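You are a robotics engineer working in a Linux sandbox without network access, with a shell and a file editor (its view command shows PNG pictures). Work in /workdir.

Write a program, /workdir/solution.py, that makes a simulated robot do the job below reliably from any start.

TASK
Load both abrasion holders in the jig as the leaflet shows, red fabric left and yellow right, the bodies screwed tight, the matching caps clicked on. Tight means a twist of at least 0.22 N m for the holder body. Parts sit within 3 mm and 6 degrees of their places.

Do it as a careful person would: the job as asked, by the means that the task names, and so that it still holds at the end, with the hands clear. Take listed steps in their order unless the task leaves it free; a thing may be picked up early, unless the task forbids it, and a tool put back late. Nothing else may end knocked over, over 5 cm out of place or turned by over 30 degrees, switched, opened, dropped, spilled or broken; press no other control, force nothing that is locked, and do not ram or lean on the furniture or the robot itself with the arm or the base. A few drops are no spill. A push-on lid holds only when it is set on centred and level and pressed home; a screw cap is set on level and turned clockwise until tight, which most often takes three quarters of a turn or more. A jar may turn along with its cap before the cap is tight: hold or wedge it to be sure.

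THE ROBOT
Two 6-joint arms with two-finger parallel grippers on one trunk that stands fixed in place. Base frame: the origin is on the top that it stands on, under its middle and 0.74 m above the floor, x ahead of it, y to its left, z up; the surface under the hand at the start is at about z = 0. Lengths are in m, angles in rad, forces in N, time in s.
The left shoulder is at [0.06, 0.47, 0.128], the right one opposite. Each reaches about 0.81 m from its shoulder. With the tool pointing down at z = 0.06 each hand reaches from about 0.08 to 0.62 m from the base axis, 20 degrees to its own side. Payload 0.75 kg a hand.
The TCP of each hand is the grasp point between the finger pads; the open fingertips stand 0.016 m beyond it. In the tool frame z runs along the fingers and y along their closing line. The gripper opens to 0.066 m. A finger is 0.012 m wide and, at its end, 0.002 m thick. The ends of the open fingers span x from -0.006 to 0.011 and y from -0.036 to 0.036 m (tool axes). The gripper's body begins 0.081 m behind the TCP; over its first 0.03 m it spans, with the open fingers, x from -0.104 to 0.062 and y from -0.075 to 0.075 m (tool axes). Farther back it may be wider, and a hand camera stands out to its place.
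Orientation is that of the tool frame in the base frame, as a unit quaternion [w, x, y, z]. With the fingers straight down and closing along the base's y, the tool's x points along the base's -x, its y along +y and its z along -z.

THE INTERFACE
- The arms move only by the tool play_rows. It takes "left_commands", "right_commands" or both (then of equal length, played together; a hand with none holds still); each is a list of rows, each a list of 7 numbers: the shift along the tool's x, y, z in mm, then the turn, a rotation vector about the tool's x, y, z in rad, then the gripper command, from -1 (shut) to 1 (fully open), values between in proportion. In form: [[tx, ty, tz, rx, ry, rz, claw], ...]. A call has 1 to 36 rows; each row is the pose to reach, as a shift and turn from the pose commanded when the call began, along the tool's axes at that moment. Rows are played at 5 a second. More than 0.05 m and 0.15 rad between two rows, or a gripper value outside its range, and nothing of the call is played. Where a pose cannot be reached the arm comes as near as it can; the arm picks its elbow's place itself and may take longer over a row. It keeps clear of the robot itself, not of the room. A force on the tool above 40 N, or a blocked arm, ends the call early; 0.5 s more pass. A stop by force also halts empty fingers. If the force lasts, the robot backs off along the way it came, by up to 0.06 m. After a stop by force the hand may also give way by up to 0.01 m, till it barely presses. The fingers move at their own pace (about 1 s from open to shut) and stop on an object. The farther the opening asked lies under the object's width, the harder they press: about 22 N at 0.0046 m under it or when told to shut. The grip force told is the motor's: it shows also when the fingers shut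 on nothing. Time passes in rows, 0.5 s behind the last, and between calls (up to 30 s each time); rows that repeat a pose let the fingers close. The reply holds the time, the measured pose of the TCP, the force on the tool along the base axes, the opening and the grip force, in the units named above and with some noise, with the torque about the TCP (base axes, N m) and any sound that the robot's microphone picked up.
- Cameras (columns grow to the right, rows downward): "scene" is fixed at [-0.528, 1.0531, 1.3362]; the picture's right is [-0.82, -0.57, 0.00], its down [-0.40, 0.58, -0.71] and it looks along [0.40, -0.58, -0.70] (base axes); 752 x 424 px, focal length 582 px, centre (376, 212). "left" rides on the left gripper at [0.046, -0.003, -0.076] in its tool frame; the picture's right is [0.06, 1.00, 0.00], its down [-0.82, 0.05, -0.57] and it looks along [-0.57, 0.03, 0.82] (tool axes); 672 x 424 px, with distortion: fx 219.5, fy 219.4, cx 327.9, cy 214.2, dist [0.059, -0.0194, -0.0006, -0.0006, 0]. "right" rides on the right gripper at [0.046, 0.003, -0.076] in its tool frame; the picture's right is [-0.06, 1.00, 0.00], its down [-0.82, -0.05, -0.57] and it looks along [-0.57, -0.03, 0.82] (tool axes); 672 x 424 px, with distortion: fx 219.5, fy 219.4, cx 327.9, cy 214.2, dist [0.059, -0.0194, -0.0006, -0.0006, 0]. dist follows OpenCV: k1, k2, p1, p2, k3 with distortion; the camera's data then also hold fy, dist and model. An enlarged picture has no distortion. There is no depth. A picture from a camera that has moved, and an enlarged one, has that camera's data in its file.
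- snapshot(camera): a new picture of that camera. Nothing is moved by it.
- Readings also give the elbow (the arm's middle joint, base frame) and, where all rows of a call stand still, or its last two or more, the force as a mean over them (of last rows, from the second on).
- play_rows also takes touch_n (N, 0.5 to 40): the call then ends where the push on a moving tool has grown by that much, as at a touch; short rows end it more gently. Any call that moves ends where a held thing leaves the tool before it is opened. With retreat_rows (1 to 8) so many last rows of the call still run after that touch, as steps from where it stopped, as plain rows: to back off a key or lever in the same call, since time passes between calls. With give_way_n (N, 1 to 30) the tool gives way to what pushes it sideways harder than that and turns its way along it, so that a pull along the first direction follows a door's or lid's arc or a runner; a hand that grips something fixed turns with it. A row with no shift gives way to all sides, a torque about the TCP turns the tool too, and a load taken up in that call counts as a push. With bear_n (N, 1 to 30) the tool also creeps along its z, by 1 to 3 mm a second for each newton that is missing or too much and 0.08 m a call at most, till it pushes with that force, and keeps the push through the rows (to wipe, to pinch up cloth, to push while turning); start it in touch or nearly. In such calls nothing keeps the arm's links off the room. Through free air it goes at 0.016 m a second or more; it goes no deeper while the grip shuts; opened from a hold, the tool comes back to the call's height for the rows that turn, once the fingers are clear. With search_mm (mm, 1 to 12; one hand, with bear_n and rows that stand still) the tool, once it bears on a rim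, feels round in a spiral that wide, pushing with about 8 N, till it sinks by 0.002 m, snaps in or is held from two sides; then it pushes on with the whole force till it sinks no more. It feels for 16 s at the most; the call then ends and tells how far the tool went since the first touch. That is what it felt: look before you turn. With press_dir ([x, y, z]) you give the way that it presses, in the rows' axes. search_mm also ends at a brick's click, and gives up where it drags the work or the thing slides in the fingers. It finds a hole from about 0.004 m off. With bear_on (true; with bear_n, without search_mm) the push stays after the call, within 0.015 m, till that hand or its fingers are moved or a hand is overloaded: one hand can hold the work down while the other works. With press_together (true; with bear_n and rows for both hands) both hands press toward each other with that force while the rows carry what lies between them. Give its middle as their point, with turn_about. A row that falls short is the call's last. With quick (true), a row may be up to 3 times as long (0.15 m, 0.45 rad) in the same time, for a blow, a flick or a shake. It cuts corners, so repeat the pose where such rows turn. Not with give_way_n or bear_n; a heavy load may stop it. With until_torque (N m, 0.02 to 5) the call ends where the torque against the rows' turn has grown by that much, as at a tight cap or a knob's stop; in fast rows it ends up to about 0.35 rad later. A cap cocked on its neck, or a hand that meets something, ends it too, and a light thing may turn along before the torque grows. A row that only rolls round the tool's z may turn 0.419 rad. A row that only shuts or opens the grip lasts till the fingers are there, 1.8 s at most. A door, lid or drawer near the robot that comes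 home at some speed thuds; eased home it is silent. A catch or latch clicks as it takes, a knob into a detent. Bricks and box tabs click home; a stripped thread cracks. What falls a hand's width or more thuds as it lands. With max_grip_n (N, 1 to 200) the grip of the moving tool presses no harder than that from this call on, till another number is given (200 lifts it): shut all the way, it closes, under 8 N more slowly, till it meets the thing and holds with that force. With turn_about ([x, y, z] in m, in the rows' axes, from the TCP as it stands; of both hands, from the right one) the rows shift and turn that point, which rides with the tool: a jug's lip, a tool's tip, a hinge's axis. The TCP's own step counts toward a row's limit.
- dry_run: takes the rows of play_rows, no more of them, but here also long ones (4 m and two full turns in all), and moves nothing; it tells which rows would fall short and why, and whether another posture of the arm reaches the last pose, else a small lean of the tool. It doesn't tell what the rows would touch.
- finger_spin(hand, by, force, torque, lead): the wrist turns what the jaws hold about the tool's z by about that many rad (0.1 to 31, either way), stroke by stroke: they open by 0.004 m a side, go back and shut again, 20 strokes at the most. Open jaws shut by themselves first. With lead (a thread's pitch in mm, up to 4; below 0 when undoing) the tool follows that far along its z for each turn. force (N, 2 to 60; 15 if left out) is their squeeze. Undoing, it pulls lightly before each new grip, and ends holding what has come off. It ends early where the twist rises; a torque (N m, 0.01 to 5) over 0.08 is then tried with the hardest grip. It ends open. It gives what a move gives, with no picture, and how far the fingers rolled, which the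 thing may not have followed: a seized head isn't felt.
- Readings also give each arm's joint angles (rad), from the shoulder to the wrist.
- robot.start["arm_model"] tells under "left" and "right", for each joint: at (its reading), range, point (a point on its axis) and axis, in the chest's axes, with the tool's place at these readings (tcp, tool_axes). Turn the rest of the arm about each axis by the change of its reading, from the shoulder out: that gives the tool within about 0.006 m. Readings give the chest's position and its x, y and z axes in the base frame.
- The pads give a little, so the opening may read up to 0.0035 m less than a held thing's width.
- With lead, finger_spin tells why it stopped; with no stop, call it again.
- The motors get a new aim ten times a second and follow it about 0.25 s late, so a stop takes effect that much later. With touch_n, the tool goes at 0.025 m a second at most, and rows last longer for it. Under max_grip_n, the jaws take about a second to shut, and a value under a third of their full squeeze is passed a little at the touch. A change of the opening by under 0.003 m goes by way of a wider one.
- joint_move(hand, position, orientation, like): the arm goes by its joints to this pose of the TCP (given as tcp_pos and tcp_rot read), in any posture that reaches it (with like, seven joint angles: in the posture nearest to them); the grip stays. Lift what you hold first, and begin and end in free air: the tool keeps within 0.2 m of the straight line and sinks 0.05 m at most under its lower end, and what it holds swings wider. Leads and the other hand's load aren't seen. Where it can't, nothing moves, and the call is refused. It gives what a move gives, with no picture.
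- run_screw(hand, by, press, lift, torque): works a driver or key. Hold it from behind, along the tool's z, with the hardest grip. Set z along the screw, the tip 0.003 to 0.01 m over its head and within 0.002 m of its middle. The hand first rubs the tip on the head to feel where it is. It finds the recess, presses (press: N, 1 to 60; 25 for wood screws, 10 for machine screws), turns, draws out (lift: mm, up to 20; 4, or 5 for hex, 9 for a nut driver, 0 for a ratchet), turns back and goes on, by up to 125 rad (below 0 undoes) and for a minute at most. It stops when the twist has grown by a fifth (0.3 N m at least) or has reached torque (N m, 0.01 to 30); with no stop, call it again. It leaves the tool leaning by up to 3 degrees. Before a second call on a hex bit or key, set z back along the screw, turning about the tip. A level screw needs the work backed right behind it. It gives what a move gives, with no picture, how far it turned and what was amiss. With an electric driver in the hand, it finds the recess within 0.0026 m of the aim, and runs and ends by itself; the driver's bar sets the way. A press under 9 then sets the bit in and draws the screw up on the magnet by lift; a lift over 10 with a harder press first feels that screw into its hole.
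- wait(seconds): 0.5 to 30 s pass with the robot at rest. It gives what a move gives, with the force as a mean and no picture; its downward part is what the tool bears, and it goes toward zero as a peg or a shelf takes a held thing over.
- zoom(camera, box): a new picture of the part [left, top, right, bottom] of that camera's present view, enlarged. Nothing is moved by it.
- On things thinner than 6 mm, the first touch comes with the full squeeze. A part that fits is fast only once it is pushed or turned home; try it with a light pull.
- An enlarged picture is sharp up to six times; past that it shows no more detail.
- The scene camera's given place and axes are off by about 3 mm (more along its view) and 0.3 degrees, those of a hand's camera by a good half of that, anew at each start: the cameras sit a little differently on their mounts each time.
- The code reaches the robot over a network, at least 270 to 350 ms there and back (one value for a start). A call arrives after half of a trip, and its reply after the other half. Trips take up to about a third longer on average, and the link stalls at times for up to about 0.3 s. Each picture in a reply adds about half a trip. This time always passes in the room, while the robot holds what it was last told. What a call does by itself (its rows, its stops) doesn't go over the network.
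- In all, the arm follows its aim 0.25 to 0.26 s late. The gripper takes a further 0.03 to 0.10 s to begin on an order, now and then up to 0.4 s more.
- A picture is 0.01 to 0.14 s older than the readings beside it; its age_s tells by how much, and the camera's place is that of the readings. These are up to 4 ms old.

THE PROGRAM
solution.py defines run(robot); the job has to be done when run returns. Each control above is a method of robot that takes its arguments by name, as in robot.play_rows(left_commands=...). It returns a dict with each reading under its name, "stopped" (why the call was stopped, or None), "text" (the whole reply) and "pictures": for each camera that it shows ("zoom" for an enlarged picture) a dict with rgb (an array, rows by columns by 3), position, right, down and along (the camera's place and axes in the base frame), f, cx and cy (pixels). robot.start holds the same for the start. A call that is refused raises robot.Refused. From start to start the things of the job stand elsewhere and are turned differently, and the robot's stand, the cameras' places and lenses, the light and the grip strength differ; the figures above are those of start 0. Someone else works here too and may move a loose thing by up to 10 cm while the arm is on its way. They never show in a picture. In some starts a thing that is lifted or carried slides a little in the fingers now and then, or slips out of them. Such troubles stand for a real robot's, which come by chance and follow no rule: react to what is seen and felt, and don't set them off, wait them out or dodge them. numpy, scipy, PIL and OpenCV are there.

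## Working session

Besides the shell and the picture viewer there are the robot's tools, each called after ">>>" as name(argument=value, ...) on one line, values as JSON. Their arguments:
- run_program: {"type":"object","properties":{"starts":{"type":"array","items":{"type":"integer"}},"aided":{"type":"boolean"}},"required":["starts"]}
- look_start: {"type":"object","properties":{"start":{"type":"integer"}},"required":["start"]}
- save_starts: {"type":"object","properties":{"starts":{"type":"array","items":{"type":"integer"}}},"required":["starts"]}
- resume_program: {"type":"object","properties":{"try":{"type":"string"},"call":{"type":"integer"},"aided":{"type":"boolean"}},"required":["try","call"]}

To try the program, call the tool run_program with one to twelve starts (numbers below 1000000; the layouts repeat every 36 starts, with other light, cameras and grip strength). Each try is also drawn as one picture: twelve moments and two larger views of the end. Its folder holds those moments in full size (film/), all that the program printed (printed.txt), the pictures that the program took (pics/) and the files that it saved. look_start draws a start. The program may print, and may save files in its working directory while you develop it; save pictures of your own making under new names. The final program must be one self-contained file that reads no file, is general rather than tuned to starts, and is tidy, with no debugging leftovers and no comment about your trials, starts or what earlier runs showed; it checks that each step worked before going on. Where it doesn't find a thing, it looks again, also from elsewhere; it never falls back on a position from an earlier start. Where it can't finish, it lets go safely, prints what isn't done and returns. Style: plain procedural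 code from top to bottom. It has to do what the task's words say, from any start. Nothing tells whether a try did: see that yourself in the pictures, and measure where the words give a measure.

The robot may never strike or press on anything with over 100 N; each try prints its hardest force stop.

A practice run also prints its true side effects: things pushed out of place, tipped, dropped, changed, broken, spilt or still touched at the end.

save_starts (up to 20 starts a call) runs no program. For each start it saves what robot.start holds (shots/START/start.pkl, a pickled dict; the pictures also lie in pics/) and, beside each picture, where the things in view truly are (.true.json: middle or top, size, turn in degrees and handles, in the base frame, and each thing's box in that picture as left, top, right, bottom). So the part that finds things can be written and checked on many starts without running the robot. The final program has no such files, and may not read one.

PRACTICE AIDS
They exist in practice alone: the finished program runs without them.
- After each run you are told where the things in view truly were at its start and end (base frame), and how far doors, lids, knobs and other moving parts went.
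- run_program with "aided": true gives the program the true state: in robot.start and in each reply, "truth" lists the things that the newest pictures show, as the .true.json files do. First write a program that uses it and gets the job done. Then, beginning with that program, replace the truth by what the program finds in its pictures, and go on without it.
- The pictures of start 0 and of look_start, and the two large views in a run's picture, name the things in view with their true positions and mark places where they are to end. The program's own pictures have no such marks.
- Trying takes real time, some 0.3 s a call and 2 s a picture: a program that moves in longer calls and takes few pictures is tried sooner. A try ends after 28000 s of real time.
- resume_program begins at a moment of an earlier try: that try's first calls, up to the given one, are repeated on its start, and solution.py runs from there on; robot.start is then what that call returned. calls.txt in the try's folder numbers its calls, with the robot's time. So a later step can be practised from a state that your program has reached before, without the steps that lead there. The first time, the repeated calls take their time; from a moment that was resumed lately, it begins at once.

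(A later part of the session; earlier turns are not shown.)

```bash
cd /workdir/dev; cat p3a.py p2d.py
```

```text
# ---------------------------------------------------------------- keeping clear

CRUISE = 0.05                   # fingertips and loads cross the table at least this high, over any loose part
# Distances from the fingertips at which the gripper is cut into slices: fingers, body, wrist.
SLICES = np.array([0, 3, 6, 10, 15, 21, 28, 36, 46, 58, 72, 88, 110, 135, 170, 260]) / 1000


def posts(job, without=None):
    """Everything that stands on the table as upright cylinders: rows of x, y, radius and top."""
    rows = [[*trunk(job), 0.06, 0.04], [*(trunk(job) - [0.01, 0]), 0.035, 0.6]]
    for hand in job.hands:
        rows += [[*shoulder(hand), r, top] for r, top in ((0.105, 0.02), (0.07, 0.09), (0.05, 0.15))]
    for y in np.linspace(-0.085, 0.085, 18):
        rows += [[*(job.jig[:2] + [x, y]), 0.01, 0.0123] for x in (-0.04, -0.017, 0.006, 0.03)]
    rows += [[*(job.jig[:2] + [0, y]), 0.014, 0.007] for y in (-0.106, 0.106)]
    rows += [[*(job.jig[:2] + [RACK, y]), 0.02, RACK_TOP] for y in np.linspace(-0.17, 0.17, 30)]
    rows += [[*(job.jig[:2] + [RACK, y]), PEDESTAL_RADIUS, PEDESTAL_TOP] for y in PEDESTALS]
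    rows += [[*(job.jig[:2] + [RACK, y]), 0.012, 0.026] for y in SOCKETS]
    if job.leaflet is not None:
        face = leaflet_points(job.leaflet, *np.meshgrid(np.linspace(-1, 1, 28), np.linspace(0, 1, 12)))
        rows += [[x + 0.007, y, 0.011, z + 0.012] for x, y, z in face.reshape(-1, 3)]
    for part in job.parts:
        if part.place != "hand" and part is not without:
            slant = np.hypot(*part.R[:2, 2])
            for r, up in tiers(part):
                for along in np.linspace(up, 0, 1 + int(up * slant / 0.005)):
                    x, y, z = part.p + part.R[:, 2] * along
                    rows.append([x, y, r, z + r * slant])
    return np.array(rows)


def corners(part):
    return np.concatenate(part_shapes([part]))


def in_world(held, p, R):
    return placed(held.kind, p + R @ held.p, R @ held.R)


def clearance(obstacles, p, R, opening, held=None, shut=0.0):
    """Least distance of the gripper, and of what it holds, from the posts and the table.

    The fingers take up the room between the openings shut and opening.
    """
    low, high = SLICES[:-1, None], SLICES[1:, None]
    fingers, body = high < 0.09, high < 0.18
    back = np.where(fingers, np.minimum(0.002 + 0.45 * high, 0.04), np.where(body, 0.104, 0.05))
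    front = np.where(fingers, np.minimum(0.011 + 0.3 * high, 0.04), np.where(body, 0.065, 0.05))
    outer = np.where(fingers, np.minimum(opening / 2 + 0.003 + 0.42 * high, 0.075), np.where(body, 0.075, 0.05))
    strips = (front + back) * np.linspace(0, 1, 5) - back
    x = np.stack([strips[:, :-1], strips[:, 1:]] * 2)
    behind = np.stack([low, low, high, high]) - TIP
    cos, sin = np.cos(leaning(R)), np.sin(leaning(R))
    along, level = x * cos + behind * sin, p[2] + (behind * cos - x * sin).min(0)
    obstacles = obstacles[(np.abs(obstacles[:, :2] - p[:2]).max(1) < 0.3) | (obstacles[:, 3] > 0.5)]
    u, v = ((obstacles[:, :2] - p[:2]) @ downward(heading(R))[:2, :2]).T[..., None, None]
    aside = np.hypot(np.clip(u, along.min(0), along.max(0)) - u, np.clip(abs(v), fingers * shut / 2, outer) - abs(v))
    gap = min(np.maximum(aside - obstacles[:, 2, None, None], level - obstacles[:, 3, None, None]).min(), level[6:].min())
    if held is not None:
        load = corners(in_world(held, p, R))
        middle = (load.max(0) + load.min(0))[:2] / 2
        aside = np.linalg.norm(obstacles[:, :2] - middle, axis=1) - np.linalg.norm(load[:, :2] - middle, axis=1).max()
        gap = min(gap, np.maximum(aside - obstacles[:, 2] - 0.005, load[:, 2].min() - obstacles[:, 3]).min())
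    return gap


def cruising_level(hand):
    return CRUISE + max(TIP, corners(hand.held)[:, 2].max() if hand.load else 0)


def straightening(hand, p, R):
    """Poses from a leaning one to that with the fingers down, while the wrist stays over its place."""
    steps = [downward(heading(R), leaning(R) * share) for share in np.linspace(1, 0, int(abs(leaning(R)) / 0.12) + 2)]
    return [(p + hand.wrist_length * (axes[:, 2] - R[:, 2]) * [1, 1, 0], axes) for axes in steps]


def plan_route(job, hand, p, R):
    """Poses that lead over the obstacles to above p, as low as is safe. The tool leans only at the ends."""
    start, axes = aimed_pose(hand)
    first, last = unwrapped(hand, start, axes), unwrapped(hand, p, R)
    obstacles, held = posts(job), hand.held if hand.load else None
    setting_out, arriving = straightening(hand, start, axes), straightening(hand, p, R)
    hubs = [np.array([x, y * hand.side, 0]) for x, y in ((0.27, 0.25), (0.2, 0.15), (0.33, 0.38), (0.2, 0.3), (0.3, 0.1))]
    detours = [[(hub, first + (last - first) * share)] for share in (0.5, 0, 1) for hub in hubs]
    best = (-0.008, None)
    for via in [[]] + detours:
        bends = [(setting_out[-1][0], first), *via, (arriving[-1][0], last)]
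        crossing = [(a + (b - a) * s, u + (v - u) * s) for (a, u), (b, v) in zip(bends, bends[1:])
                    for s in np.linspace(0, 1, int(max(np.linalg.norm((b - a)[:2]) / 0.027, abs(v - u) / 0.125)) + 2)]
        if not all(can_stand(hand, at * [1, 1, 0], downward(u)) and abs(u - bearing(hand, at)) < 2.9 for at, u in crossing[1:]):
            continue
        stations = setting_out[:-1] + [(at, downward(u)) for at, u in crossing] + arriving[-2::-1]
        margins = [min(0.006 + 0.3 * min(np.linalg.norm((at - end)[:2]) for end in (start, p)), 0.022) for at, _ in stations]
        for level in np.arange(max(min(start[2], p[2]), cruising_level(hand)), 0.28, 0.01):
            route = [(np.r_[at[:2], min(level, ceiling(hand, at, axes) + 0.003)], axes) for at, axes in stations]
            spare = min(clearance(obstacles, *station, hand.opening, held) - margin for station, margin in zip(route, margins))
            if spare >= 0:
                return route
            if spare > best[0] + 0.001:
                best = (spare, route)
    note('   tight route', best[0] * 1000)  #dbg
    if best[1] is None:
        raise Trouble(f"the {hand.name} arm finds no free way")
    return best[1]


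def travel(job, hand, p, R, exact=True):
    """Rise, cross over the obstacles and come down to p."""
    make_way(job, hand)
    anchor(hand)
    route = plan_route(job, hand, p, R)
    poses = [aimed_pose(hand)]
    for i, (at, axes) in enumerate(route):
        # What is higher than the route at either end sinks to it, or rises from it, on a slope.
        high = max(poses[0][0][2] - 0.015 * i, p[2] - 0.015 * (len(route) - 1 - i))
        at = np.r_[at[:2], max(at[2], min(high, ceiling(hand, at, axes)))]
        poses += line(hand, *poses[-1], at, axes, 0.018 if i == 0 else 0.04)
    poses += line(hand, *poses[-1], p + UP * 0.008 * (poses[-1][0][2] > p[2] + 0.008), R, 0.025)
    aims = aims_for(hand, poses[1:])
    if exact:
        settle(hand, p, R, 0.003, 3, lead=aims)
    else:
        drive(hand, aims + aims[-1:] * 2)


def park(job, hand):
    hand.trim, job.working = np.zeros(3), hand
    travel(job, hand, np.array([0.27, 0.42 * hand.side, 0.17]), downward(-0.3 * hand.side), exact=False)
    job.working = None


def make_way(job, hand):
    """Only one arm at a time is over the middle of the table."""
    if job.working is not None and job.working is not hand:
        park(job, job.working)
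    job.working = hand


# ---------------------------------------------------------------- calibrating and searching

def find_jig(job):
    for x, y in ((0.27, 0.1), (0.2, 0.18), (0.33, 0.2)):
        for hand in job.hands:
            move(hand, np.array([x, y * hand.side, 0.22]), downward(0), 0.04)
            job.jig = spot_jig(look(hand))
            if job.jig is not None:
                job.working = hand
                return
            move(hand, np.array([0.27, 0.42 * hand.side, 0.2]), downward(0), 0.04)
    raise Trouble("the jig was not found")


def calibrate(job, hand):
    """Look at the jig from several poses and fit the arm's calibration to what is seen."""
    make_way(job, hand)
    mounted, views = False, []
    for x, y, z, yaw in ((0, 0.09, 0.15, 0), (0, 0.07, 0.075, 0), (0, 0.05, 0.075, -1.4), (-0.02, 0.14, 0.12, -1.3),
                         (0, 0.12, 0.22, 0.3), (-0.06, 0.08, 0.12, -0.6), (0, 0.1, 0.12, 0.6), (0, 0.16, 0.18, -1.0)):
        p = job.jig + [x, y * hand.side, z]
        while p[2] > ceiling(hand, p) - 0.02:
            p[1] += 0.01 * hand.side
        move(hand, p, downward(yaw * hand.side), 0.04)
        view = look(hand)
        mounted = mounted or calibrate_mount(hand, view)
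        view.p, view.R = camera_pose(hand, view.q)
        seen = fit_jig(view, job.jig, (8, 5, 3, 2), np.array([0.01] * 3 + [0.03] * 3)) if len(hand.views) > 1 else None
        seen = seen or rough_jig_fit(view, job.jig)
        views.append(view)
        if seen is not None:
            hand.views.append(seen)
            recalibrate(hand)
        if mounted and len(hand.views) >= 5:
            break
    if len(hand.views) < 3:
        raise Trouble(f"the {hand.name} camera does not make out the jig")
    for view in views:
        (view.p, view.R), view.tool = camera_pose(hand, view.q), true_pose(hand, view.q)
    return [views[0], views[-1]]


def survey_views(job, hand, places):
    views = []
    hand.trim, hand.opening = np.zeros(3), 0.0
    for x, y, z, yaw in places:
        p = np.array([x, y * hand.side, z])
        p[2] = min(z, ceiling(hand, p) - 0.005)
        if job.leaflet is None:
            make_way(job, hand)
            move(hand, p, downward(yaw * hand.side), 0.04)
        else:
            travel(job, hand, p, downward(yaw * hand.side), exact=False)
        views.append(look(hand))
    return views


# Poses (x, y, z, heading) from which the left camera searches its half of the table; the right one mirrors them.
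SURVEYS = ([(0.08, 0.22, 0.27, 0), (0.2, 0.24, 0.27, -0.6), (0.3, 0.28, 0.27, 0), (0.43, 0.28, 0.27, 0)],
           [(0.36, 0.1, 0.2, -0.8), (0.2, 0.08, 0.2, -1.5), (0.1, 0.25, 0.2, -1.6), (0.22, 0.36, 0.2, 1.2),
            (0.36, 0.36, 0.2, 1.0), (0.42, 0.25, 0.22, -1.0)])


def survey(job, views=()):
    """Find all parts that are not in the jig yet, looking from more places if some are missing."""
    views, found, searched = list(views), [], 0
    before = [part for part in job.parts if part.place not in ("jig", "unchecked", "loose")]
    known = [part for part in job.parts if part.place in ("jig", "unchecked", "loose")]
    wanted = without([name for holder in job.holders for name in holder.names], known)
    for places in SURVEYS:
        for hand in sorted(job.hands, key=lambda hand: hand is not job.working):
            views += survey_views(job, hand, places)
        if job.leaflet is None:
            job.leaflet = find_leaflet(views, job.jig)
        job.parts = known + rack_parts(job, views, wanted)
        loose = without(wanted, job.parts[len(known):])
        for view in views[searched:]:
            found += sightings(job, view, set(loose) & set(LOOKS), view.p, 0.06 + 1.05 * view.p[2])
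        searched = len(views)
        job.parts += tally(found, loose)
        note('survey', len(job.parts), [(p.name, *(p.p[:2] * 1000).astype(int).tolist(), round(float(getattr(p, 'votes', 0)), 1)) for p in job.parts if p.place == 'mat'])  #dbg
        missing = without(wanted, job.parts[len(known):])
        if not missing:
            return
    for name in missing:
        search_table(job, views, name, before)


def without(names, parts):
    names = list(names)
    for part in parts:
        if part.name in names:
            names.remove(part.name)
    return names


def search_table(job, views, name, before):
    """Search the views for a part that neither stands on the mat nor lies in the rack, first where one has gone."""
    part = placed(LOOKS[name][0] if name in LOOKS else name, np.zeros(3))
    part.name, part.place = name, "lost"
    gone = [old.p for old in before if old.name == name
            and all(np.linalg.norm(old.p - new.p) > 0.01 for new in job.parts if new.name == name)]
    tiles = [np.array([x, y, 0.0]) for x in (0.06, 0.26, 0.46) for y in np.linspace(-0.5, 0.5, 6)]
    for middle in gone + sorted(tiles, key=lambda tile: np.linalg.norm(tile - (gone + [job.jig])[0])):
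        nearest = sorted(views, key=lambda view: np.linalg.norm((view.p + 0.25 * view.p[2] * view.R[:, 2] - middle)[:2]))
        seen = spot_part(job, nearest[:3], part, posts(job), middle, 0.11)
        if seen and seen.score > 0.4 and look_into(job, part, seen):
            job.parts.append(part)
            return


def views_of(job, spot, level, size=None):
    """Pictures of a spot from three sides, from this level or as low as is safe; enlarged if its size is given."""
    hand = min(job.hands, key=lambda hand: max(np.linalg.norm(spot[:2] - shoulder(hand)), 0.48) - 0.02 * (hand is job.working))
    make_way(job, hand)
    views, obstacles = [], posts(job)
    for aside in (-1.1, 0.0, 1.1):
        R = downward(bearing(hand, spot) + aside)
        places = (np.r_[(spot + R[:, 0] * back)[:2], z] for back in np.arange(0.02 if size else 0.035, 0.25, 0.015)
                  for z in level + np.array([0, -1, 1, -2, 2, -3, 3, 4, 5]) * 0.015 if z > CRUISE + TIP + 0.01)
        p = next((p for p in places if can_stand(hand, p + UP * 0.005, R) and clearance(obstacles, p, R, OPEN) > 0.02), None)
        if p is not None:
            hand.trim, hand.opening = np.zeros(3), OPEN if size else 0.0
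            travel(job, hand, p, R, exact=False)
            view = look_at_jig(job, hand)
            views.append(look_closely(hand, spot, size) if size else view)
    LOG.append(dict(kind='find', views=[v.index for v in views], spot=spot, size=size, job=pickle.dumps(SimpleNamespace(jig=job.jig, parts=job.parts, obstacles=obstacles))))  #dbg
    return views


def look_into(job, part, seen):
    """Look closely at what may be the part; if it is, take over its pose. Returns whether it is."""
    part.p, part.R = seen.p, seen.R
    middle = centre(seen)
    views = views_of(job, middle, middle[2] + 0.06, 0.012 + max(radius(part.kind), height(part.kind) / 2))
    seen = spot_part(job, views, part, posts(job, part), middle, 0.012) if views else None
    if seen is None or seen.score < 0.4:
        return False
    part.p, part.R, part.place = seen.p, seen.R, "loose"
    if part.kind in ("fabric", "foam", "weight") and seen.R[2, 2] < 0:
        part.p, part.R = seen.p + seen.R[:, 2] * height(part.kind), seen.R * [1, -1, -1]
    if part.name in LOOKS and part.R[2, 2] > 0.995 and part.p[2] < 0.003 and is_on_mat(job, part.p, radius(part.kind)):
        part.p[2], part.R, part.place = 0.0, turn(UP * np.arctan2(part.R[1, 0], part.R[0, 0])), "mat"
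    note('found', part.name, part.place, centre(part) * 1000, part.R[:, 2], [(t['centre'], t['tilt']) for t in getattr(job.hands[0].robot, 'truth', []) if part.kind in t['name'] and np.hypot(*(np.array(t['centre'][:2]) - part.p[:2])) < 0.15])  #dbg
    return True


def find_again(job, part):
    """Search for a part round where it was last. Returns whether it was found."""
    middle = centre(part)
    views = views_of(job, middle, 0.15)
    seen = spot_part(job, views, part, posts(job, part), middle, 0.12) if views else None
    return seen is not None and seen.score > 0.3 and look_into(job, part, seen)


def look_at_jig(job, hand):
    """A picture whose pose, and with it the arm's, is set right by the jig if that is near."""
    view = look(hand)
    if np.linalg.norm((view.tool[0] - job.jig)[:2]) < 0.2:
        covered = cover(view, part_shapes([part for part in job.parts if part.place not in ("hand", "lost")] + view.load))
        seen = fit_jig(view, job.jig, (4, 2, 2), np.array([0.001] * 3 + [0.003] * 3), covered=covered)
        if seen is not None:
            tip = view.tool[0] + view.tool[1][:, 2] * TIP
            change = seen.p + seen.R @ view.R.T @ (tip - view.p) - tip
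            hand.trim = hand.trim + change
            view.p, view.tool = view.p + change, pose(hand)
            note('   trim', hand.trim * 1000)  #dbg
    return view


def check_surroundings(job, view, middle):
    """Make sure that nothing has been put down near middle since the table was searched."""
    on_mat = [part for part in job.parts if part.place == "mat"]
    names = [part.name for part in on_mat]
    for seen in tally(sightings(job, view, set(names), middle, 0.12), names):
        if seen.score > 0.6 and all(np.linalg.norm((seen.p - part.p)[:2]) > 0.012 + 0.5 * radius(part.kind)
                                    for part in job.parts):
            note('   surprise', view.index, seen.name, seen.p * 1000, seen.score)  #dbg
            raise Trouble(f"a {seen.name} has been moved")


# ---------------------------------------------------------------- finding a part that has fallen

CELL = 0.0025                   # of the grid on which a fallen part is searched


def colour_of(part):
    return LOOKS[part.name][1] if part.name in LOOKS else "pale"


def axes_toward(axis):
    """A part's axes when its own points along axis."""
    about = np.cross(UP, axis)
    return turn((unit(about) if np.linalg.norm(about) > 1e-6 else np.array([1.0, 0, 0])) * np.arccos(np.clip(axis[2], -1, 1)))


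def attitudes(kind):
    """Axes of a part for all the ways it may have come to lie."""
    step = min(0.0048 / max(radius(kind), height(kind) / 2), np.pi / 10)
    tilts = np.linspace(0, np.pi / 2, int(np.pi / 2 / step) + 2)
    if kind == "spindle":
        tilts = np.r_[0, tilts[tilts > 0.7], np.pi - tilts[tilts > 0.9]]
    elif kind not in ("fabric", "foam", "weight"):
        tilts = np.r_[tilts, np.pi - tilts[:-1]]
    return [axes_toward([np.sin(tilt) * np.cos(way), np.sin(tilt) * np.sin(way), np.cos(tilt)]) for tilt in tilts
            for way in np.linspace(0, 2 * np.pi, int(2 * np.pi * np.sin(tilt) / step) + 1, endpoint=False)]


def material(kind):
    """Some points well inside a part, in its own frame."""
    cloud = np.random.default_rng(0).uniform([-1, -1, 0], 1, (400, 3)) * [radius(kind), radius(kind), height(kind)]
    return cloud[is_inside(placed(kind, np.zeros(3)), cloud[None])[0]][:16]


def known_edges(job, view, others):
    """Where the view shows edges of the jig and of the other parts."""
    points, tangents = jig_edges(job.jig, view.p)[:2]
    ends = [np.stack([points - 0.0025 * tangents, points + 0.0025 * tangents], 1)]
    for other in others:
        points, tangents = part_edges(other, view.p, [each for each in others if each is not other and each.place == "jig"])
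        ends.append(other.p + np.stack([points - 0.0015 * tangents, points + 0.0015 * tangents], 1) @ other.R.T)
    lines = np.clip(project(view, np.concatenate(ends)), -9000, 9000).astype(np.int32)
    return cv2.polylines(np.zeros(view.rgb.shape[:2], np.float32), list(lines), False, 1, int(3 * view.focus[0] / 219))


def evidence(job, view, colour, others, xs, ys, zs):
    """How strongly, from 0 to 5, the view shows new edges of eight directions, and the colour, at each place of a grid."""
    prepare(view)
    eye, pixel = view.p, 0.001
    scales = np.minimum(eye[2] / np.maximum(eye[2] - zs, 0.01), 2.5)[:, None]
    rows, columns = eye[0] + (xs - eye[0]) * scales, eye[1] + (ys - eye[1]) * scales
    area = (rows.min(), rows.max() + 2 * pixel, columns.min(), columns.max() + 2 * pixel)
    tones, shown, new, tint = (ground_map(view, image, 0, area, pixel) for image in (
        view.tones, 1 - view.hidden, 1 - known_edges(job, view, others), view.colours[colour]))
    shown = cv2.erode(shown, np.ones((5, 5))) > 0.9
    along_x, along_y = (cv2.Sobel(tones, -1, *order) / 8 for order in ((0, 1), (1, 0)))
    total = (along_x ** 2 + along_y ** 2).sum(2) + 1e-9
    strength = np.clip(np.sqrt(total) / 0.07 - 0.2, 0, 1) * np.maximum(new, 0.3)
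    maps = []
    for angle in np.arange(8) * np.pi / 8:
        across = ((along_y * np.cos(angle) - along_x * np.sin(angle)) ** 2).sum(2) / total
        maps.append(cv2.dilate((strength * across ** 3).astype(np.float32), np.ones((4, 4))))
    maps = np.rint(5 * np.where(shown, maps + [tint], 0.35)).astype(np.uint8)
    rows, columns = ((rows - area[0]) / pixel).astype(int), ((columns - area[2]) / pixel).astype(int)
    return np.ascontiguousarray(maps[:, rows[:, :, None], columns[:, None, :]])


def rough_poses(job, views, part, others, obstacles, middle, reach):
    """Poses round middle at which the part's edges and colour show, the best first."""
    kind = part.kind
    size = np.hypot(radius(kind), height(kind) / 2)
    count, rim = 2 * int(reach / CELL) + 1, int(size / CELL) + 2
    xs, ys = (middle[i] + (np.arange(count + 2 * rim) - count // 2 - rim) * CELL for i in (0, 1))
    ground = np.zeros((count, count), np.float32)
    for x, y, r, top in obstacles[np.argsort(obstacles[:, 3])]:
        if top < 0.14:
            cv2.circle(ground, (int((y - ys[rim]) / CELL), int((x - xs[rim]) / CELL)), int((r + size) / CELL) + 1,
                       min(top, 0.135 if kind == "cap" else 0.06), -1)
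    lifts = np.arange(int(ground.max() / CELL) + 2) * CELL
    carried = lifts[:, None, None] <= ground + CELL
    zs = np.arange(len(lifts) + 2 * rim) * CELL
    volumes = [evidence(job, view, colour_of(part), others, xs, ys, zs) for view in views]
    inner, poses = material(kind), []
    for R in attitudes(kind):
        lying = placed(kind, -R[:, 2] * height(kind) / 2, R)
        lying.p[2] -= np.concatenate(part_shapes([lying]))[:, 2].min()
        score = 0.0
        for view, volume in zip(views, volumes):
            eye = view.p - np.r_[middle[:2], 0]
            points, tangents = part_edges(lying, eye, count=32)
            points, tangents = lying.p + points @ R.T, tangents @ R.T
            tangents = tangents - (eye - points) * (tangents[:, 2] / (eye - points)[:, 2])[:, None]
            channels = np.rint(np.arctan2(tangents[:, 1], tangents[:, 0]) * 8 / np.pi).astype(int) % 8
            channels = np.r_[channels, np.full(len(inner), 8)]
            cells = np.rint(np.r_[points, lying.p + inner @ R.T] / CELL).astype(int) + [rim, rim, 0]
            votes = np.zeros(carried.shape, np.uint8)
            for channel, (i, j, k) in zip(channels, np.maximum(cells, 0)):
                votes += volume[channel, k:k + len(lifts), i:i + count, j:j + count]
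            score = score + votes * np.float32(0.2 / len(channels) / len(views))
        k, i, j = np.unravel_index((score * carried).argmax(), carried.shape)
        poses.append(placed(kind, lying.p + [xs[rim + i], ys[rim + j], lifts[k]], R))
        poses[-1].score = score[k, i, j]
    return sorted(poses, key=lambda pose: -pose.score)


def spot_part(job, views, part, obstacles, middle, reach):
    """The likeliest pose of a part that lies anyhow round middle, with a score."""
    others = [other for other in job.parts if other is not part and other.place != "lost"
              and np.linalg.norm((other.p - middle)[:2]) < 1.5 * reach + 0.08]
    inner, tried, fits = material(part.kind), [], []
    for rough in rough_poses(job, views, part, others, obstacles, middle, reach):
        alike = [pose for pose in tried if np.linalg.norm(centre(pose) - centre(rough)) < 0.01
                 and pose.R[:, 2] @ rough.R[:, 2] > 0.5]
        if len(alike) >= 3 or any(is_inside(other, (rough.p + inner @ rough.R.T)[None]).mean() > 0.5 for other in others):
            continue
        tried.append(rough)
        near = [other for other in others if np.linalg.norm((other.p - centre(rough))[:2]) < 0.08]
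        seen = fit_part(views, rough, np.array([0.003] * 3 + [0.15] * 3), 0.003, near)
        seen = fit_part(views, seen, np.array([0.002] * 3 + [0.08] * 3), 0.0015, near)
        points = (seen.p + inner @ seen.R.T)[None]
        likeness = np.mean([sample(view.colours[colour_of(part)], project(view, points)) for view in views])
        overlap = max([is_inside(other, points).mean() for other in near] + [(points[..., 2] < -0.001).mean()])
        seen.score = seen.support + 0.3 * (likeness - 1) - overlap
        seen.rough, seen.likeness = rough.score, likeness  #dbg
        fits.append(seen)
        if len(fits) == 14:
            break
    for f in sorted(fits, key=lambda f: -f.score)[:3]: note('   spot', [v.index for v in views], part.name, centre(f) * 1000, f.R[:, 2], 'score', f.score, f.support, f.likeness, f.rough, [g is f for g in fits].index(True))  #dbg
    return max(fits, key=lambda seen: seen.score, default=None)
```

```bash
cd /workdir/dev; cat p2b.py p2c.py
```

```text
# ---------------------------------------------------------------- the parts in pictures

# Half section of each kind of part as (radius, height) in millimetres. The nut's base is a hexagon.
SECTIONS = {kind: np.array(corners) / 1000 for kind, corners in {
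    "nut": [(14.3, 0), (25, 0), (25, 8), (22, 8), (22, 13), (20.4, 13.9), (19.6, 13), (19.6, 2.4), (14.3, 2)],
    "fabric": [(0, 0.3), (18.9, 0.3), (18.9, 1.8), (0, 1.8)],
    "foam": [(0, 0.4), (18.9, 0.4), (18.9, 3.9), (0, 3.9)],
    "insert": [(0, 0.4), (19.1, 0.4), (19.1, 5.7), (18.25, 6.7), (6, 6.7), (6, 16.4), (4.65, 18.4), (0, 18.4)],
    "body": [(5.1, 1.4), (25.7, 1.4), (25.7, 15.3), (10.9, 16.1), (10.9, 40.4), (6.1, 41), (5.1, 39.9)],
    "spindle": [(0, 0), (4.95, 0), (4.95, 49.5), (8.9, 49.5), (8.9, 53), (4.9, 54.3), (4.9, 90.4), (3.8, 92.2), (0, 92.2)],
    "weight": [(5.35, 0.9), (25.85, 0.9), (25.85, 22.5), (24.85, 23.6), (6.35, 23.6), (5.35, 22.5)],
    "cap": [(0, 0.1), (8.85, 0.1), (8.85, 14.2), (7.85, 15.9), (0, 15.9)],
}.items()}
RASTERS = {kind: cv2.erode(cv2.fillPoly(np.zeros((960, 280), np.float32), [np.int32(section * 1e4 + [0, 5])], 1),
                           np.ones((5, 5))) for kind, section in SECTIONS.items()}


def radius(kind):
    return 0.029 if kind == "nut" else SECTIONS[kind][:, 0].max()


def height(kind):
    return SECTIONS[kind][:, 1].max()


def placed(kind, p, R=np.eye(3)):
    """A part with the middle of its foot at p."""
    return SimpleNamespace(kind=kind, p=np.array(p, float), R=R)


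def is_inside(solid, points):
    local = (points - solid.p) @ solid.R
    r = np.hypot(local[..., 0], local[..., 1])
    if solid.kind == "nut":
        flats = np.abs(local[..., :2] @ np.array([[1, 0.5, -0.5], [0, 0.866, 0.866]])).max(-1)
        r = np.where(r > 0.023, np.maximum(flats, 0.023), r)
    return sample(RASTERS[solid.kind], np.stack([r * 1e4 + 0.5, local[..., 2] * 1e4 + 5.5], -1)) > 0.5


def is_hidden(points, eye, solids):
    rays = points[:, None] + unit(eye - points)[:, None] * (0.0006 + 0.11 * np.linspace(0, 1, 90) ** 1.7)[:, None]
    return np.any([is_inside(solid, rays).any(1) for solid in solids], 0)


def part_edges(part, eye, others=(), count=None):
    """The edges of a part that show from eye: points, at most count of them, and tangents in the part's own frame."""
    section, local = SECTIONS[part.kind], (eye - part.p) @ part.R
    points, tangents = [], []

    def add_line(a, b, spacing):
        count = max(3, int(np.linalg.norm(b - a) / spacing))
        points.append(a + (b - a) * ((np.arange(count) + 0.8) / (count + 0.6))[:, None])
        tangents.append(np.tile(unit(b - a), (count, 1)))

    for (r, z), (next_r, next_z) in zip(section, np.roll(section, -1, 0)):
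        if part.kind == "nut" and r == 0.025:
            corners = np.c_[hexagon(r), np.full(6, z)]
            for a, b in zip(corners, np.roll(corners, -1, 0)):
                add_line(a, b, 0.002)
        elif r > 0:
            angles = np.linspace(0, 2 * np.pi, max(32, int(r * 2200)), endpoint=False)
            points.append(np.c_[r * np.cos(angles), r * np.sin(angles), np.full_like(angles, z)])
            tangents.append(np.c_[-np.sin(angles), np.cos(angles), 0 * angles])
            if next_r == r and next_z > z + 0.005 and np.hypot(*local[:2]) > r:
                for sign in (1, -1):
                    angle = np.arctan2(local[1], local[0]) + sign * np.arccos(r / np.hypot(*local[:2]))
                    add_line(*np.array([[r * np.cos(angle), r * np.sin(angle), level] for level in (z, next_z)]), 0.004)
    points, tangents = np.concatenate(points), np.concatenate(tangents)
    if count is not None:
        some = np.linspace(0, len(points) - 1, 2 * count).astype(int)
        points, tangents = points[some], tangents[some]
    shown = np.flatnonzero(~is_hidden(part.p + points @ part.R.T, eye, [part, *others]))
    if count is not None and len(shown) > count:
        shown = shown[np.linspace(0, len(shown) - 1, count).astype(int)]
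    return points[shown], tangents[shown]


def prepare(view):
    """Add to a view what the fits need: its tones, what the fingers hide, and its colours against the mat's."""
    if hasattr(view, "tones"):
        return
    view.tones = cv2.GaussianBlur(np.log(view.rgb + 15), (0, 0), 0.7)
    view.hidden = finger_mask(view)
    light = view.tones[..., 1]
    red, blue = view.tones[..., 0] - light, view.tones[..., 2] - light
    mat = (view.hidden == 0) & (red < -0.09) & (blue < -0.01)
    if mat.sum() < 500:
        mat = view.hidden == 0
    light, red, blue = (channel - np.median(channel[mat][::7]) for channel in (light, red, blue))

    def ramp(values, zero, one):
        return np.clip((values - zero) / (one - zero), 0, 1)

    grey = ramp(red, 0.06, 0.13) * ramp(red, 0.5, 0.4) * ramp(blue, -0.18, -0.08) * ramp(blue, 0.4, 0.3)
    view.brass = ramp(view.tones[..., 0] - view.tones[..., 2], 0.15, 0.45)
    view.colours = {"red": ramp(red, 0.45, 0.7),
                    "yellow": ramp(blue, -0.08, -0.2) * ramp(red, 0.04, 0.12) * ramp(red, 0.75, 0.6),
                    "pale": grey * ramp(light, -0.5, -0.25),
                    "black": np.maximum(grey * ramp(light, 0.5, 0.0), ramp(light, -0.4, -0.7) * ramp(red, 0.5, 0.4))}


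def free_edges(view, part, others, floor):
    """The part's edges that show in the view: points in the part's frame, and tangents in the world."""
    points, tangents = part_edges(part, view.p, others)
    world = part.p + points @ part.R.T
    pixels = project(view, world)
    free = in_picture(view, pixels) & (world[:, 2] > floor)
    if free.any():
        free &= sample(view.hidden, pixels[None])[0] < 0.1
    return points[free], tangents[free] @ part.R.T


def centre(part):
    return part.p + part.R[:, 2] * height(part.kind) / 2


def pixels_per_metre(view, part):
    return view.focus[0] / max((centre(part) - view.p) @ view.R[:, 2], 0.05)


def support(views, part, others=(), floor=-1.0):
    """How well the pictures bear out a part at this pose, from 0 to 1."""
    matches = []
    for view in views:
        points, tangents = free_edges(view, part, others, floor)
        if len(points):
            leeway = max(0.5, np.round(0.0005 * pixels_per_metre(view, part)) / 2)
            offsets, steps = edge_profiles(view, view.tones, part.p + points @ part.R.T, tangents, tangents,
                                           3 * leeway + 0.5)[2:]
            strength = np.linalg.norm(steps, axis=2)
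            on_edge = strength[:, np.abs(offsets) <= leeway].max(1)
            matches += list(np.minimum(on_edge / 0.25, 1) * (on_edge / (strength.max(1) + 1e-6)) ** 2)
    return np.mean(matches) if len(matches) >= 15 else 0.0


def turn_of_flats(views, nut):
    """By how much a nut has to be turned about its axis for its hexagon to match the brass in the pictures."""
    def match(yaw):
        total = 0.0
        for view in views:
            points, _, normals = prism_outline(hexagon(0.025, yaw), 0, 0.008, (view.p - nut.p) @ nut.R, spacing=0.002)
            sides = points + normals * np.array([-0.0012, -0.0005, 0.0005, 0.0012])[:, None, None]
            pixels = project(view, nut.p + sides @ nut.R.T)
            total += ([1, 1, -1, -1] @ sample(view.brass, pixels) * (sample(view.hidden, pixels) < 0.1).all(0)).sum()
        return total

    rough = max(np.arange(-10, 10) * np.pi / 60, key=match)
    return max(rough + np.arange(-4, 5) * 0.01, key=match)


def fit_part(views, part, spread, search, others=(), axes=np.eye(3), pivot=None, floor=-1.0):
    """Fit a part's edges to the pictures, starting from its pose. The result also holds its support.

    spread is how far it may have shifted along, and turned about, the columns of axes; the shifts are
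    searched as far as search. What lies under the level floor is taken to be hidden.
    """
    for view in views:
        prepare(view)
    pivot = centre(part) if pivot is None else pivot
    spread = np.maximum(spread, 1e-6)
    x, spin = np.zeros(6), np.eye(3)
    scale = np.mean([pixels_per_metre(view, part) for view in views])

    def moved(x):
        R = turn(axes @ x[3:])
        return placed(part.kind, pivot + R @ (part.p - pivot) + axes @ x[:3], R @ part.R @ spin)

    def profiles(x, width):
        start, edges, strengths = moved(x), [], []
        for view in views:
            points, tangents = free_edges(view, start, others, floor)
            if len(points):
                pixels, across, offsets, steps = edge_profiles(view, view.tones, start.p + points @ start.R.T,
                                                               tangents, tangents, width)
                edges.append((view, points, pixels, across))
                strengths.append(np.linalg.norm(steps, axis=2))
        if sum(map(len, strengths)) < 15:
            raise Trouble("a part is out of sight")

        def shifts(x):
            at = moved(x)
            return np.concatenate([((project(view, at.p + points @ at.R.T) - pixels) * across).sum(1)
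                                   for view, points, pixels, across in edges])

        return offsets, np.concatenate(strengths), shifts

    try:
        for reach in (search, search / 3):
            offsets, strength, shifts = profiles(x, int(np.clip(1.8 * reach * scale, 3, 120)))
            slope = np.stack([shifts(x + 1e-4 * np.eye(6)[i]) / 1e-4 for i in range(3)])
            strength = cv2.GaussianBlur(np.minimum(strength, 0.35), (0, 1), max(0.5, reach * scale / 7))
            counts = np.minimum(3 * spread[:3] / reach, 1) * [12, 12, 6]
            grid = np.stack(np.meshgrid(*[np.arange(-int(n), int(n) + 1) * reach / 12 for n in counts]), -1).reshape(-1, 3)
            columns = np.clip(np.rint((grid @ slope - offsets[0]) * 2).astype(int), 0, len(offsets) - 1)
            scores = strength[np.arange(len(strength)), columns].mean(1)
            x[:3] += grid[(scores * (1 - 0.02 * (((x[:3] + grid) / spread[:3]) ** 2).sum(1))).argmax()]
        if part.kind == "nut":
            spin = turn(UP * turn_of_flats(views, moved(x)))
        for width in (0.0009, 0.0006, 0.0004):
            width = max(1.5, np.round(width * scale * 2) / 2)
            offsets, strength, shifts = profiles(x, width)
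            offset, peak = peaks(offsets, strength, np.exp(-(offsets[1:-1] / width) ** 2))
            x = robust_fit(lambda x: (shifts(x) - offset)[peak > 0.07], spread, x, width / 3, 2)[0]
    except Trouble:
        x = np.zeros(6)
    fitted = moved(x)
    fitted.support = support(views, fitted, others, floor)
    fitted.x = x  #dbg
    for view in views:  #dbg
        if view.index >= 0: LOG[view.index].setdefault('fits', []).append(dict(start=placed(part.kind, part.p, part.R), fit=fitted, pose=(view.p, view.R), tool=view.tool, args=(spread, search, [placed(o.kind, o.p, o.R) for o in others], axes, pivot, floor)))  #dbg
    return fitted


# ---------------------------------------------------------------- finding things

TABLE = (-0.08, 0.62, -0.6, 0.6)            # the part of the table that is searched: x from, to, y from, to
RACK = 0.10                                 # the rack behind the middle of the jig
RACK_TOP = 0.005
PEDESTALS = (0.165, 0.095, -0.095, -0.165)  # along the rack
PEDESTAL_RADIUS, PEDESTAL_TOP = 0.012, 0.019
SOCKETS = (0.026, -0.026)
LEAFLET = np.array([0.21, 0.12, 0.27])      # half its width, how far its top leans back, its height
# What each thing looks like from above: kind, colour, level of its widest face, and the rings
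# (from radius, to radius) that do and do not show that colour.
LOOKS = {
    "nut": ("nut", "yellow", 0.007, (0.016, 0.023), [(0, 0.007), (0.034, 0.04)]),
    "red fabric": ("fabric", "red", 0.002, (0, 0.016), [(0.023, 0.028)]),
    "yellow fabric": ("fabric", "yellow", 0.002, (0, 0.016), [(0.023, 0.028)]),
    "foam": ("foam", "pale", 0.004, (0, 0.016), [(0.023, 0.028)]),
    "insert": ("insert", "pale", 0.006, (0.007, 0.016), [(0.022, 0.026)]),
    "body": ("body", "black", 0.015, (0.013, 0.024), [(0.032, 0.038)]),
    "weight": ("weight", "pale", 0.024, (0.017, 0.024), [(0.03, 0.035)]),
    "red cap": ("cap", "red", 0.011, (0, 0.007), [(0.014, 0.018)]),
    "yellow cap": ("cap", "yellow", 0.011, (0, 0.007), [(0.014, 0.018)]),
}


def ring_kernel(ring, cell):
    steps = np.arange(-int(ring[1] / cell), int(ring[1] / cell) + 1) * cell
    distance = np.hypot(*np.meshgrid(steps, steps))
    kernel = ((distance >= ring[0]) & (distance <= ring[1])).astype(np.float32)
    return kernel / kernel.sum()


def leaflet_points(leaflet, across, up):
    """Points of the leaflet's face; across runs from -1 to 1 and up from 0 to 1."""
    x, y, yaw = leaflet
    local = np.stack(np.broadcast_arrays(up * LEAFLET[1], across * LEAFLET[0], up * LEAFLET[2]), -1)
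    return [x, y, 0] + local @ turn(UP * yaw).T


def find_leaflet(views, jig):
    """Middle and heading of the leaflet's foot: a long pale edge behind the rack. None if there is none."""
    area, cell = (jig[0] + RACK - 0.1, 0.8, -0.5, 0.5), 0.004
    pale = seen = 1e-6
    for view in views:
        prepare(view)
        pale = pale + ground_map(view, view.colours["pale"] * (1 - view.hidden), 0, area, cell)
        seen = seen + ground_map(view, 1 - view.hidden, 0, area, cell)
    pale = (pale / seen - 0.5) * (seen > 0.5)
    length = int(2 * LEAFLET[0] / cell)
    kernel = np.zeros((9, length + 12), np.float32)
    kernel[:4], kernel[5:, 6:-6], kernel[5:7, :4], kernel[5:7, -4:] = -1, 1, -4, -4
    best = (0.45, None)
    for yaw in np.arange(-0.45, 0.46, 0.015):
        spin = cv2.getRotationMatrix2D((pale.shape[1] / 2, pale.shape[0] / 2), np.degrees(yaw), 1)
        score = cv2.filter2D(cv2.warpAffine(pale, spin, pale.shape[::-1], flags=cv2.INTER_LINEAR | cv2.WARP_INVERSE_MAP),
                             -1, kernel / np.abs(kernel).sum() * 2)
        row, column = np.unravel_index(score.argmax(), score.shape)
        if score[row, column] > best[0]:
            y, x = spin @ [column, row, 1] * cell
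            best = (score[row, column], np.array([area[0] + x, area[2] + y, yaw]))
    note('   leaflet', best[0], best[1] * 1000 if best[1] is not None else None)  #dbg
    return best[1]


def cover(view, shapes):
    """Where these shapes, each given by its corners, hide the view."""
    mask = np.zeros(view.rgb.shape[:2], np.float32)
    for shape in shapes:
        local = (shape - view.p) @ view.R
        shape = shape[local[:, 2] > 0.3 * np.linalg.norm(local, axis=1)]
        if len(shape) > 2:
            cv2.fillConvexPoly(mask, cv2.convexHull(project(view, shape).astype(np.int32)), 1)
    return mask


def tiers(part):
    """A part as a stack of cylinders: radius and height of each."""
    section = SECTIONS[part.kind]
    return [(radius(part.kind) if r == section[:, 0].max() else r, section[section[:, 0] >= r, 1].max())
            for r in np.unique(section[section[:, 0] > 0.004, 0])]


def part_shapes(parts):
    angles = np.linspace(0, 2 * np.pi, 16, endpoint=False)
    return [part.p + np.concatenate([np.c_[r * np.cos(angles), r * np.sin(angles), np.full(16, z)] for z in (0, up)]) @ part.R.T
            for part in parts for r, up in tiers(part)]


def open_mat(job, view):
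    """Where the view is not hidden by the fingers and their load, the leaflet or the parts that are off the mat."""
    shapes = part_shapes([part for part in job.parts if part.place not in ("mat", "hand", "lost")] + view.load)
    if job.leaflet is not None:
        across, up = np.meshgrid(np.linspace(-1.02, 1.02, 12), np.linspace(0, 1.05, 8))
        shapes.append(leaflet_points(job.leaflet, across, up).reshape(-1, 3))
    return (1 - view.hidden) * (1 - cover(view, shapes))


def is_on_mat(job, p, r):
    """Whether a thing of radius r can lie on the mat there."""
    x, y = p[:2] - job.jig[:2]
    gaps = [np.hypot(max(abs(x + 0.005) - 0.045, 0), max(abs(y) - 0.095, 0)),
            np.hypot(max(abs(x) - 0.011, 0), max(abs(y) - 0.118, 0)),
            np.hypot(max(abs(x - RACK) - 0.02, 0), max(abs(y) - 0.185, 0)),
            np.linalg.norm(p[:2] - trunk(job)) - 0.05]
    gaps += [np.linalg.norm(p[:2] - shoulder(hand)) - 0.095 for hand in job.hands]
    return min(gaps) > 0.6 * r


def sightings(job, view, names, middle, reach):
    """Things round middle that look like one of these names and stand on the mat, each with a score."""
    prepare(view)
    mask, cell, found = open_mat(job, view), 0.002, []
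    area = (max(TABLE[0], middle[0] - reach), min(TABLE[1], middle[0] + reach),
            max(TABLE[2], middle[1] - reach), min(TABLE[3], middle[1] + reach))
    for name in names:
        kind, colour, level, inside, outsides = LOOKS[name]
        shown = ground_map(view, np.dstack([view.colours[colour] * mask, mask]), level, area, cell)
        score, free = cv2.filter2D(shown, -1, ring_kernel(inside, cell)).transpose(2, 0, 1)
        for ring in outsides:
            share, known = cv2.filter2D(shown, -1, ring_kernel(ring, cell)).transpose(2, 0, 1)
            score = score - share - 0.5 * np.maximum(1 - known - 0.2, 0)
        score = cv2.GaussianBlur(score * (free > 0.85), (0, 0), 1.0)
        for _ in range(8):
            row, column = np.unravel_index(score.argmax(), score.shape)
            likeness, p = score[row, column], np.array([area[0] + row * cell, area[2] + column * cell, 0])
            if likeness < 0.4:
                break
            cv2.circle(score, (int(column), int(row)), 12, 0, -1)
            if is_on_mat(job, p, radius(kind)):
                seen = fit_standing(view, placed(kind, p), 0.005)
                seen.name, seen.place, seen.score = name, "mat", likeness + 1.5 * seen.support - 1.3
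                seen.likeness = likeness  #dbg
                found.append(seen)
    return found


def fit_standing(view, part, search):
    """Fit a part that stands upright on a known level."""
    return fit_part([view], placed(part.kind, part.p), np.array([0.01, 0.01, 0.001, 0, 0, 0.02]), search)


def tally(found, wanted):
    """The parts that the sightings bear out best: as many of each name as are wanted, and none in another's room."""
    def gap(a, b):
        return np.linalg.norm((a.p - b.p)[:2])

    found, parts = [seen for seen in found if seen.score > 0], []
    for seen in found:
        seen.votes = sum(other.score for other in found if other.name == seen.name and gap(seen, other) < 0.01)
    # An insert also passes for a foam disc, so these are given out last.
    for seen in sorted(found, key=lambda seen: (seen.name == "foam", -seen.votes - seen.score)):
        if seen.votes > 0.45 and sum(part.name == seen.name for part in parts) < wanted.count(seen.name) \
                and all(gap(seen, part) > 0.8 * (radius(seen.kind) + radius(part.kind)) for part in parts):
            parts.append(seen)
    return parts


def disc_poses():
    """The ways a disc can lie on its pedestal or lean against it: its foot from the pedestal's, and its axes."""
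    steps = np.arange(-0.012, 0.0121, 0.002)
    poses = [([x, y, PEDESTAL_TOP], np.eye(3)) for x in steps for y in steps if np.hypot(x, y) < 0.0125]
    for angle in np.arange(0, 2 * np.pi, np.pi / 18):
        outward = np.array([np.cos(angle), np.sin(angle), 0])
        for tilt in np.radians(np.arange(23, 64, 4)):
            for ground in (RACK_TOP, 0.0):
                edge = outward * (PEDESTAL_RADIUS + (PEDESTAL_TOP - ground) / np.tan(tilt)) + UP * ground
                R = turn(np.cross(UP, outward) * tilt)
                if (abs(edge[0]) < 0.02) == (ground > 0):
                    poses.append((edge - R @ outward * radius("fabric"), R))
    return np.array([p for p, _ in poses]), np.array([R for _, R in poses])


DISC_FEET, DISC_AXES = disc_poses()


def disc_on_rack(views, name, pedestal):
    """The pose at this pedestal that best matches the disc's colour in the views, with a score."""
    kind, colour = LOOKS[name][:2]
    angles = np.linspace(0, 2 * np.pi, 16, endpoint=False)
    rings = np.concatenate([np.c_[r * np.cos(angles), r * np.sin(angles), np.full(16, z * height(kind))]
                            for r, z in ((0.009, 1), (0.017, 1), (0.022, 0.5))])
    points = pedestal + DISC_FEET[:, None] + rings @ DISC_AXES.transpose(0, 2, 1)
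    shown = free = 0.0
    for view in views:
        prepare(view)
        near = (0.2 / np.linalg.norm(pedestal - view.p)) ** 2
        pixels = project(view, points)
        shown = shown + near * sample(view.colours[colour] * (1 - view.hidden), pixels)
        free = free + near * sample(1 - view.hidden, pixels)
    share = shown / (free + 0.02)
    scores = share[:, :32].mean(1) - share[:, 32:].mean(1)
    disc = placed(kind, pedestal + DISC_FEET[scores.argmax()], DISC_AXES[scores.argmax()])
    disc.name, disc.place, disc.score, disc.pedestal = name, "rack", scores.max(), pedestal
    return disc


def rack_parts(job, views, wanted):
    """The wanted discs and spindles that the views show in the rack."""
    parts, names = [], {name for name in wanted if name.endswith(("fabric", "foam"))}
    for y in PEDESTALS if names else ():
        disc = max((disc_on_rack(views, name, job.jig + [RACK, y, 0]) for name in names), key=lambda disc: disc.score)
        note('   disc', disc.name, disc.score, (disc.p - disc.pedestal) * 1000, disc.R[:, 2])  #dbg
        if disc.score > 0.4:
            parts.append(disc)
    for y in SOCKETS if "spindle" in wanted else ():
        spindle = placed("spindle", job.jig + [RACK, y, RACK_TOP])
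        spindle.name, spindle.place = "spindle", "rack"
        spread = np.array([0.002, 0.002, 0, 0, 0, 0])
        if any(fit_part([view], spindle, spread, 0.002, floor=0.03).support > 0.6 for view in views):
            parts.append(spindle)
    return parts


def trunk(job):
    return np.mean([hand.calibration[8:10] for hand in job.hands], 0)
```

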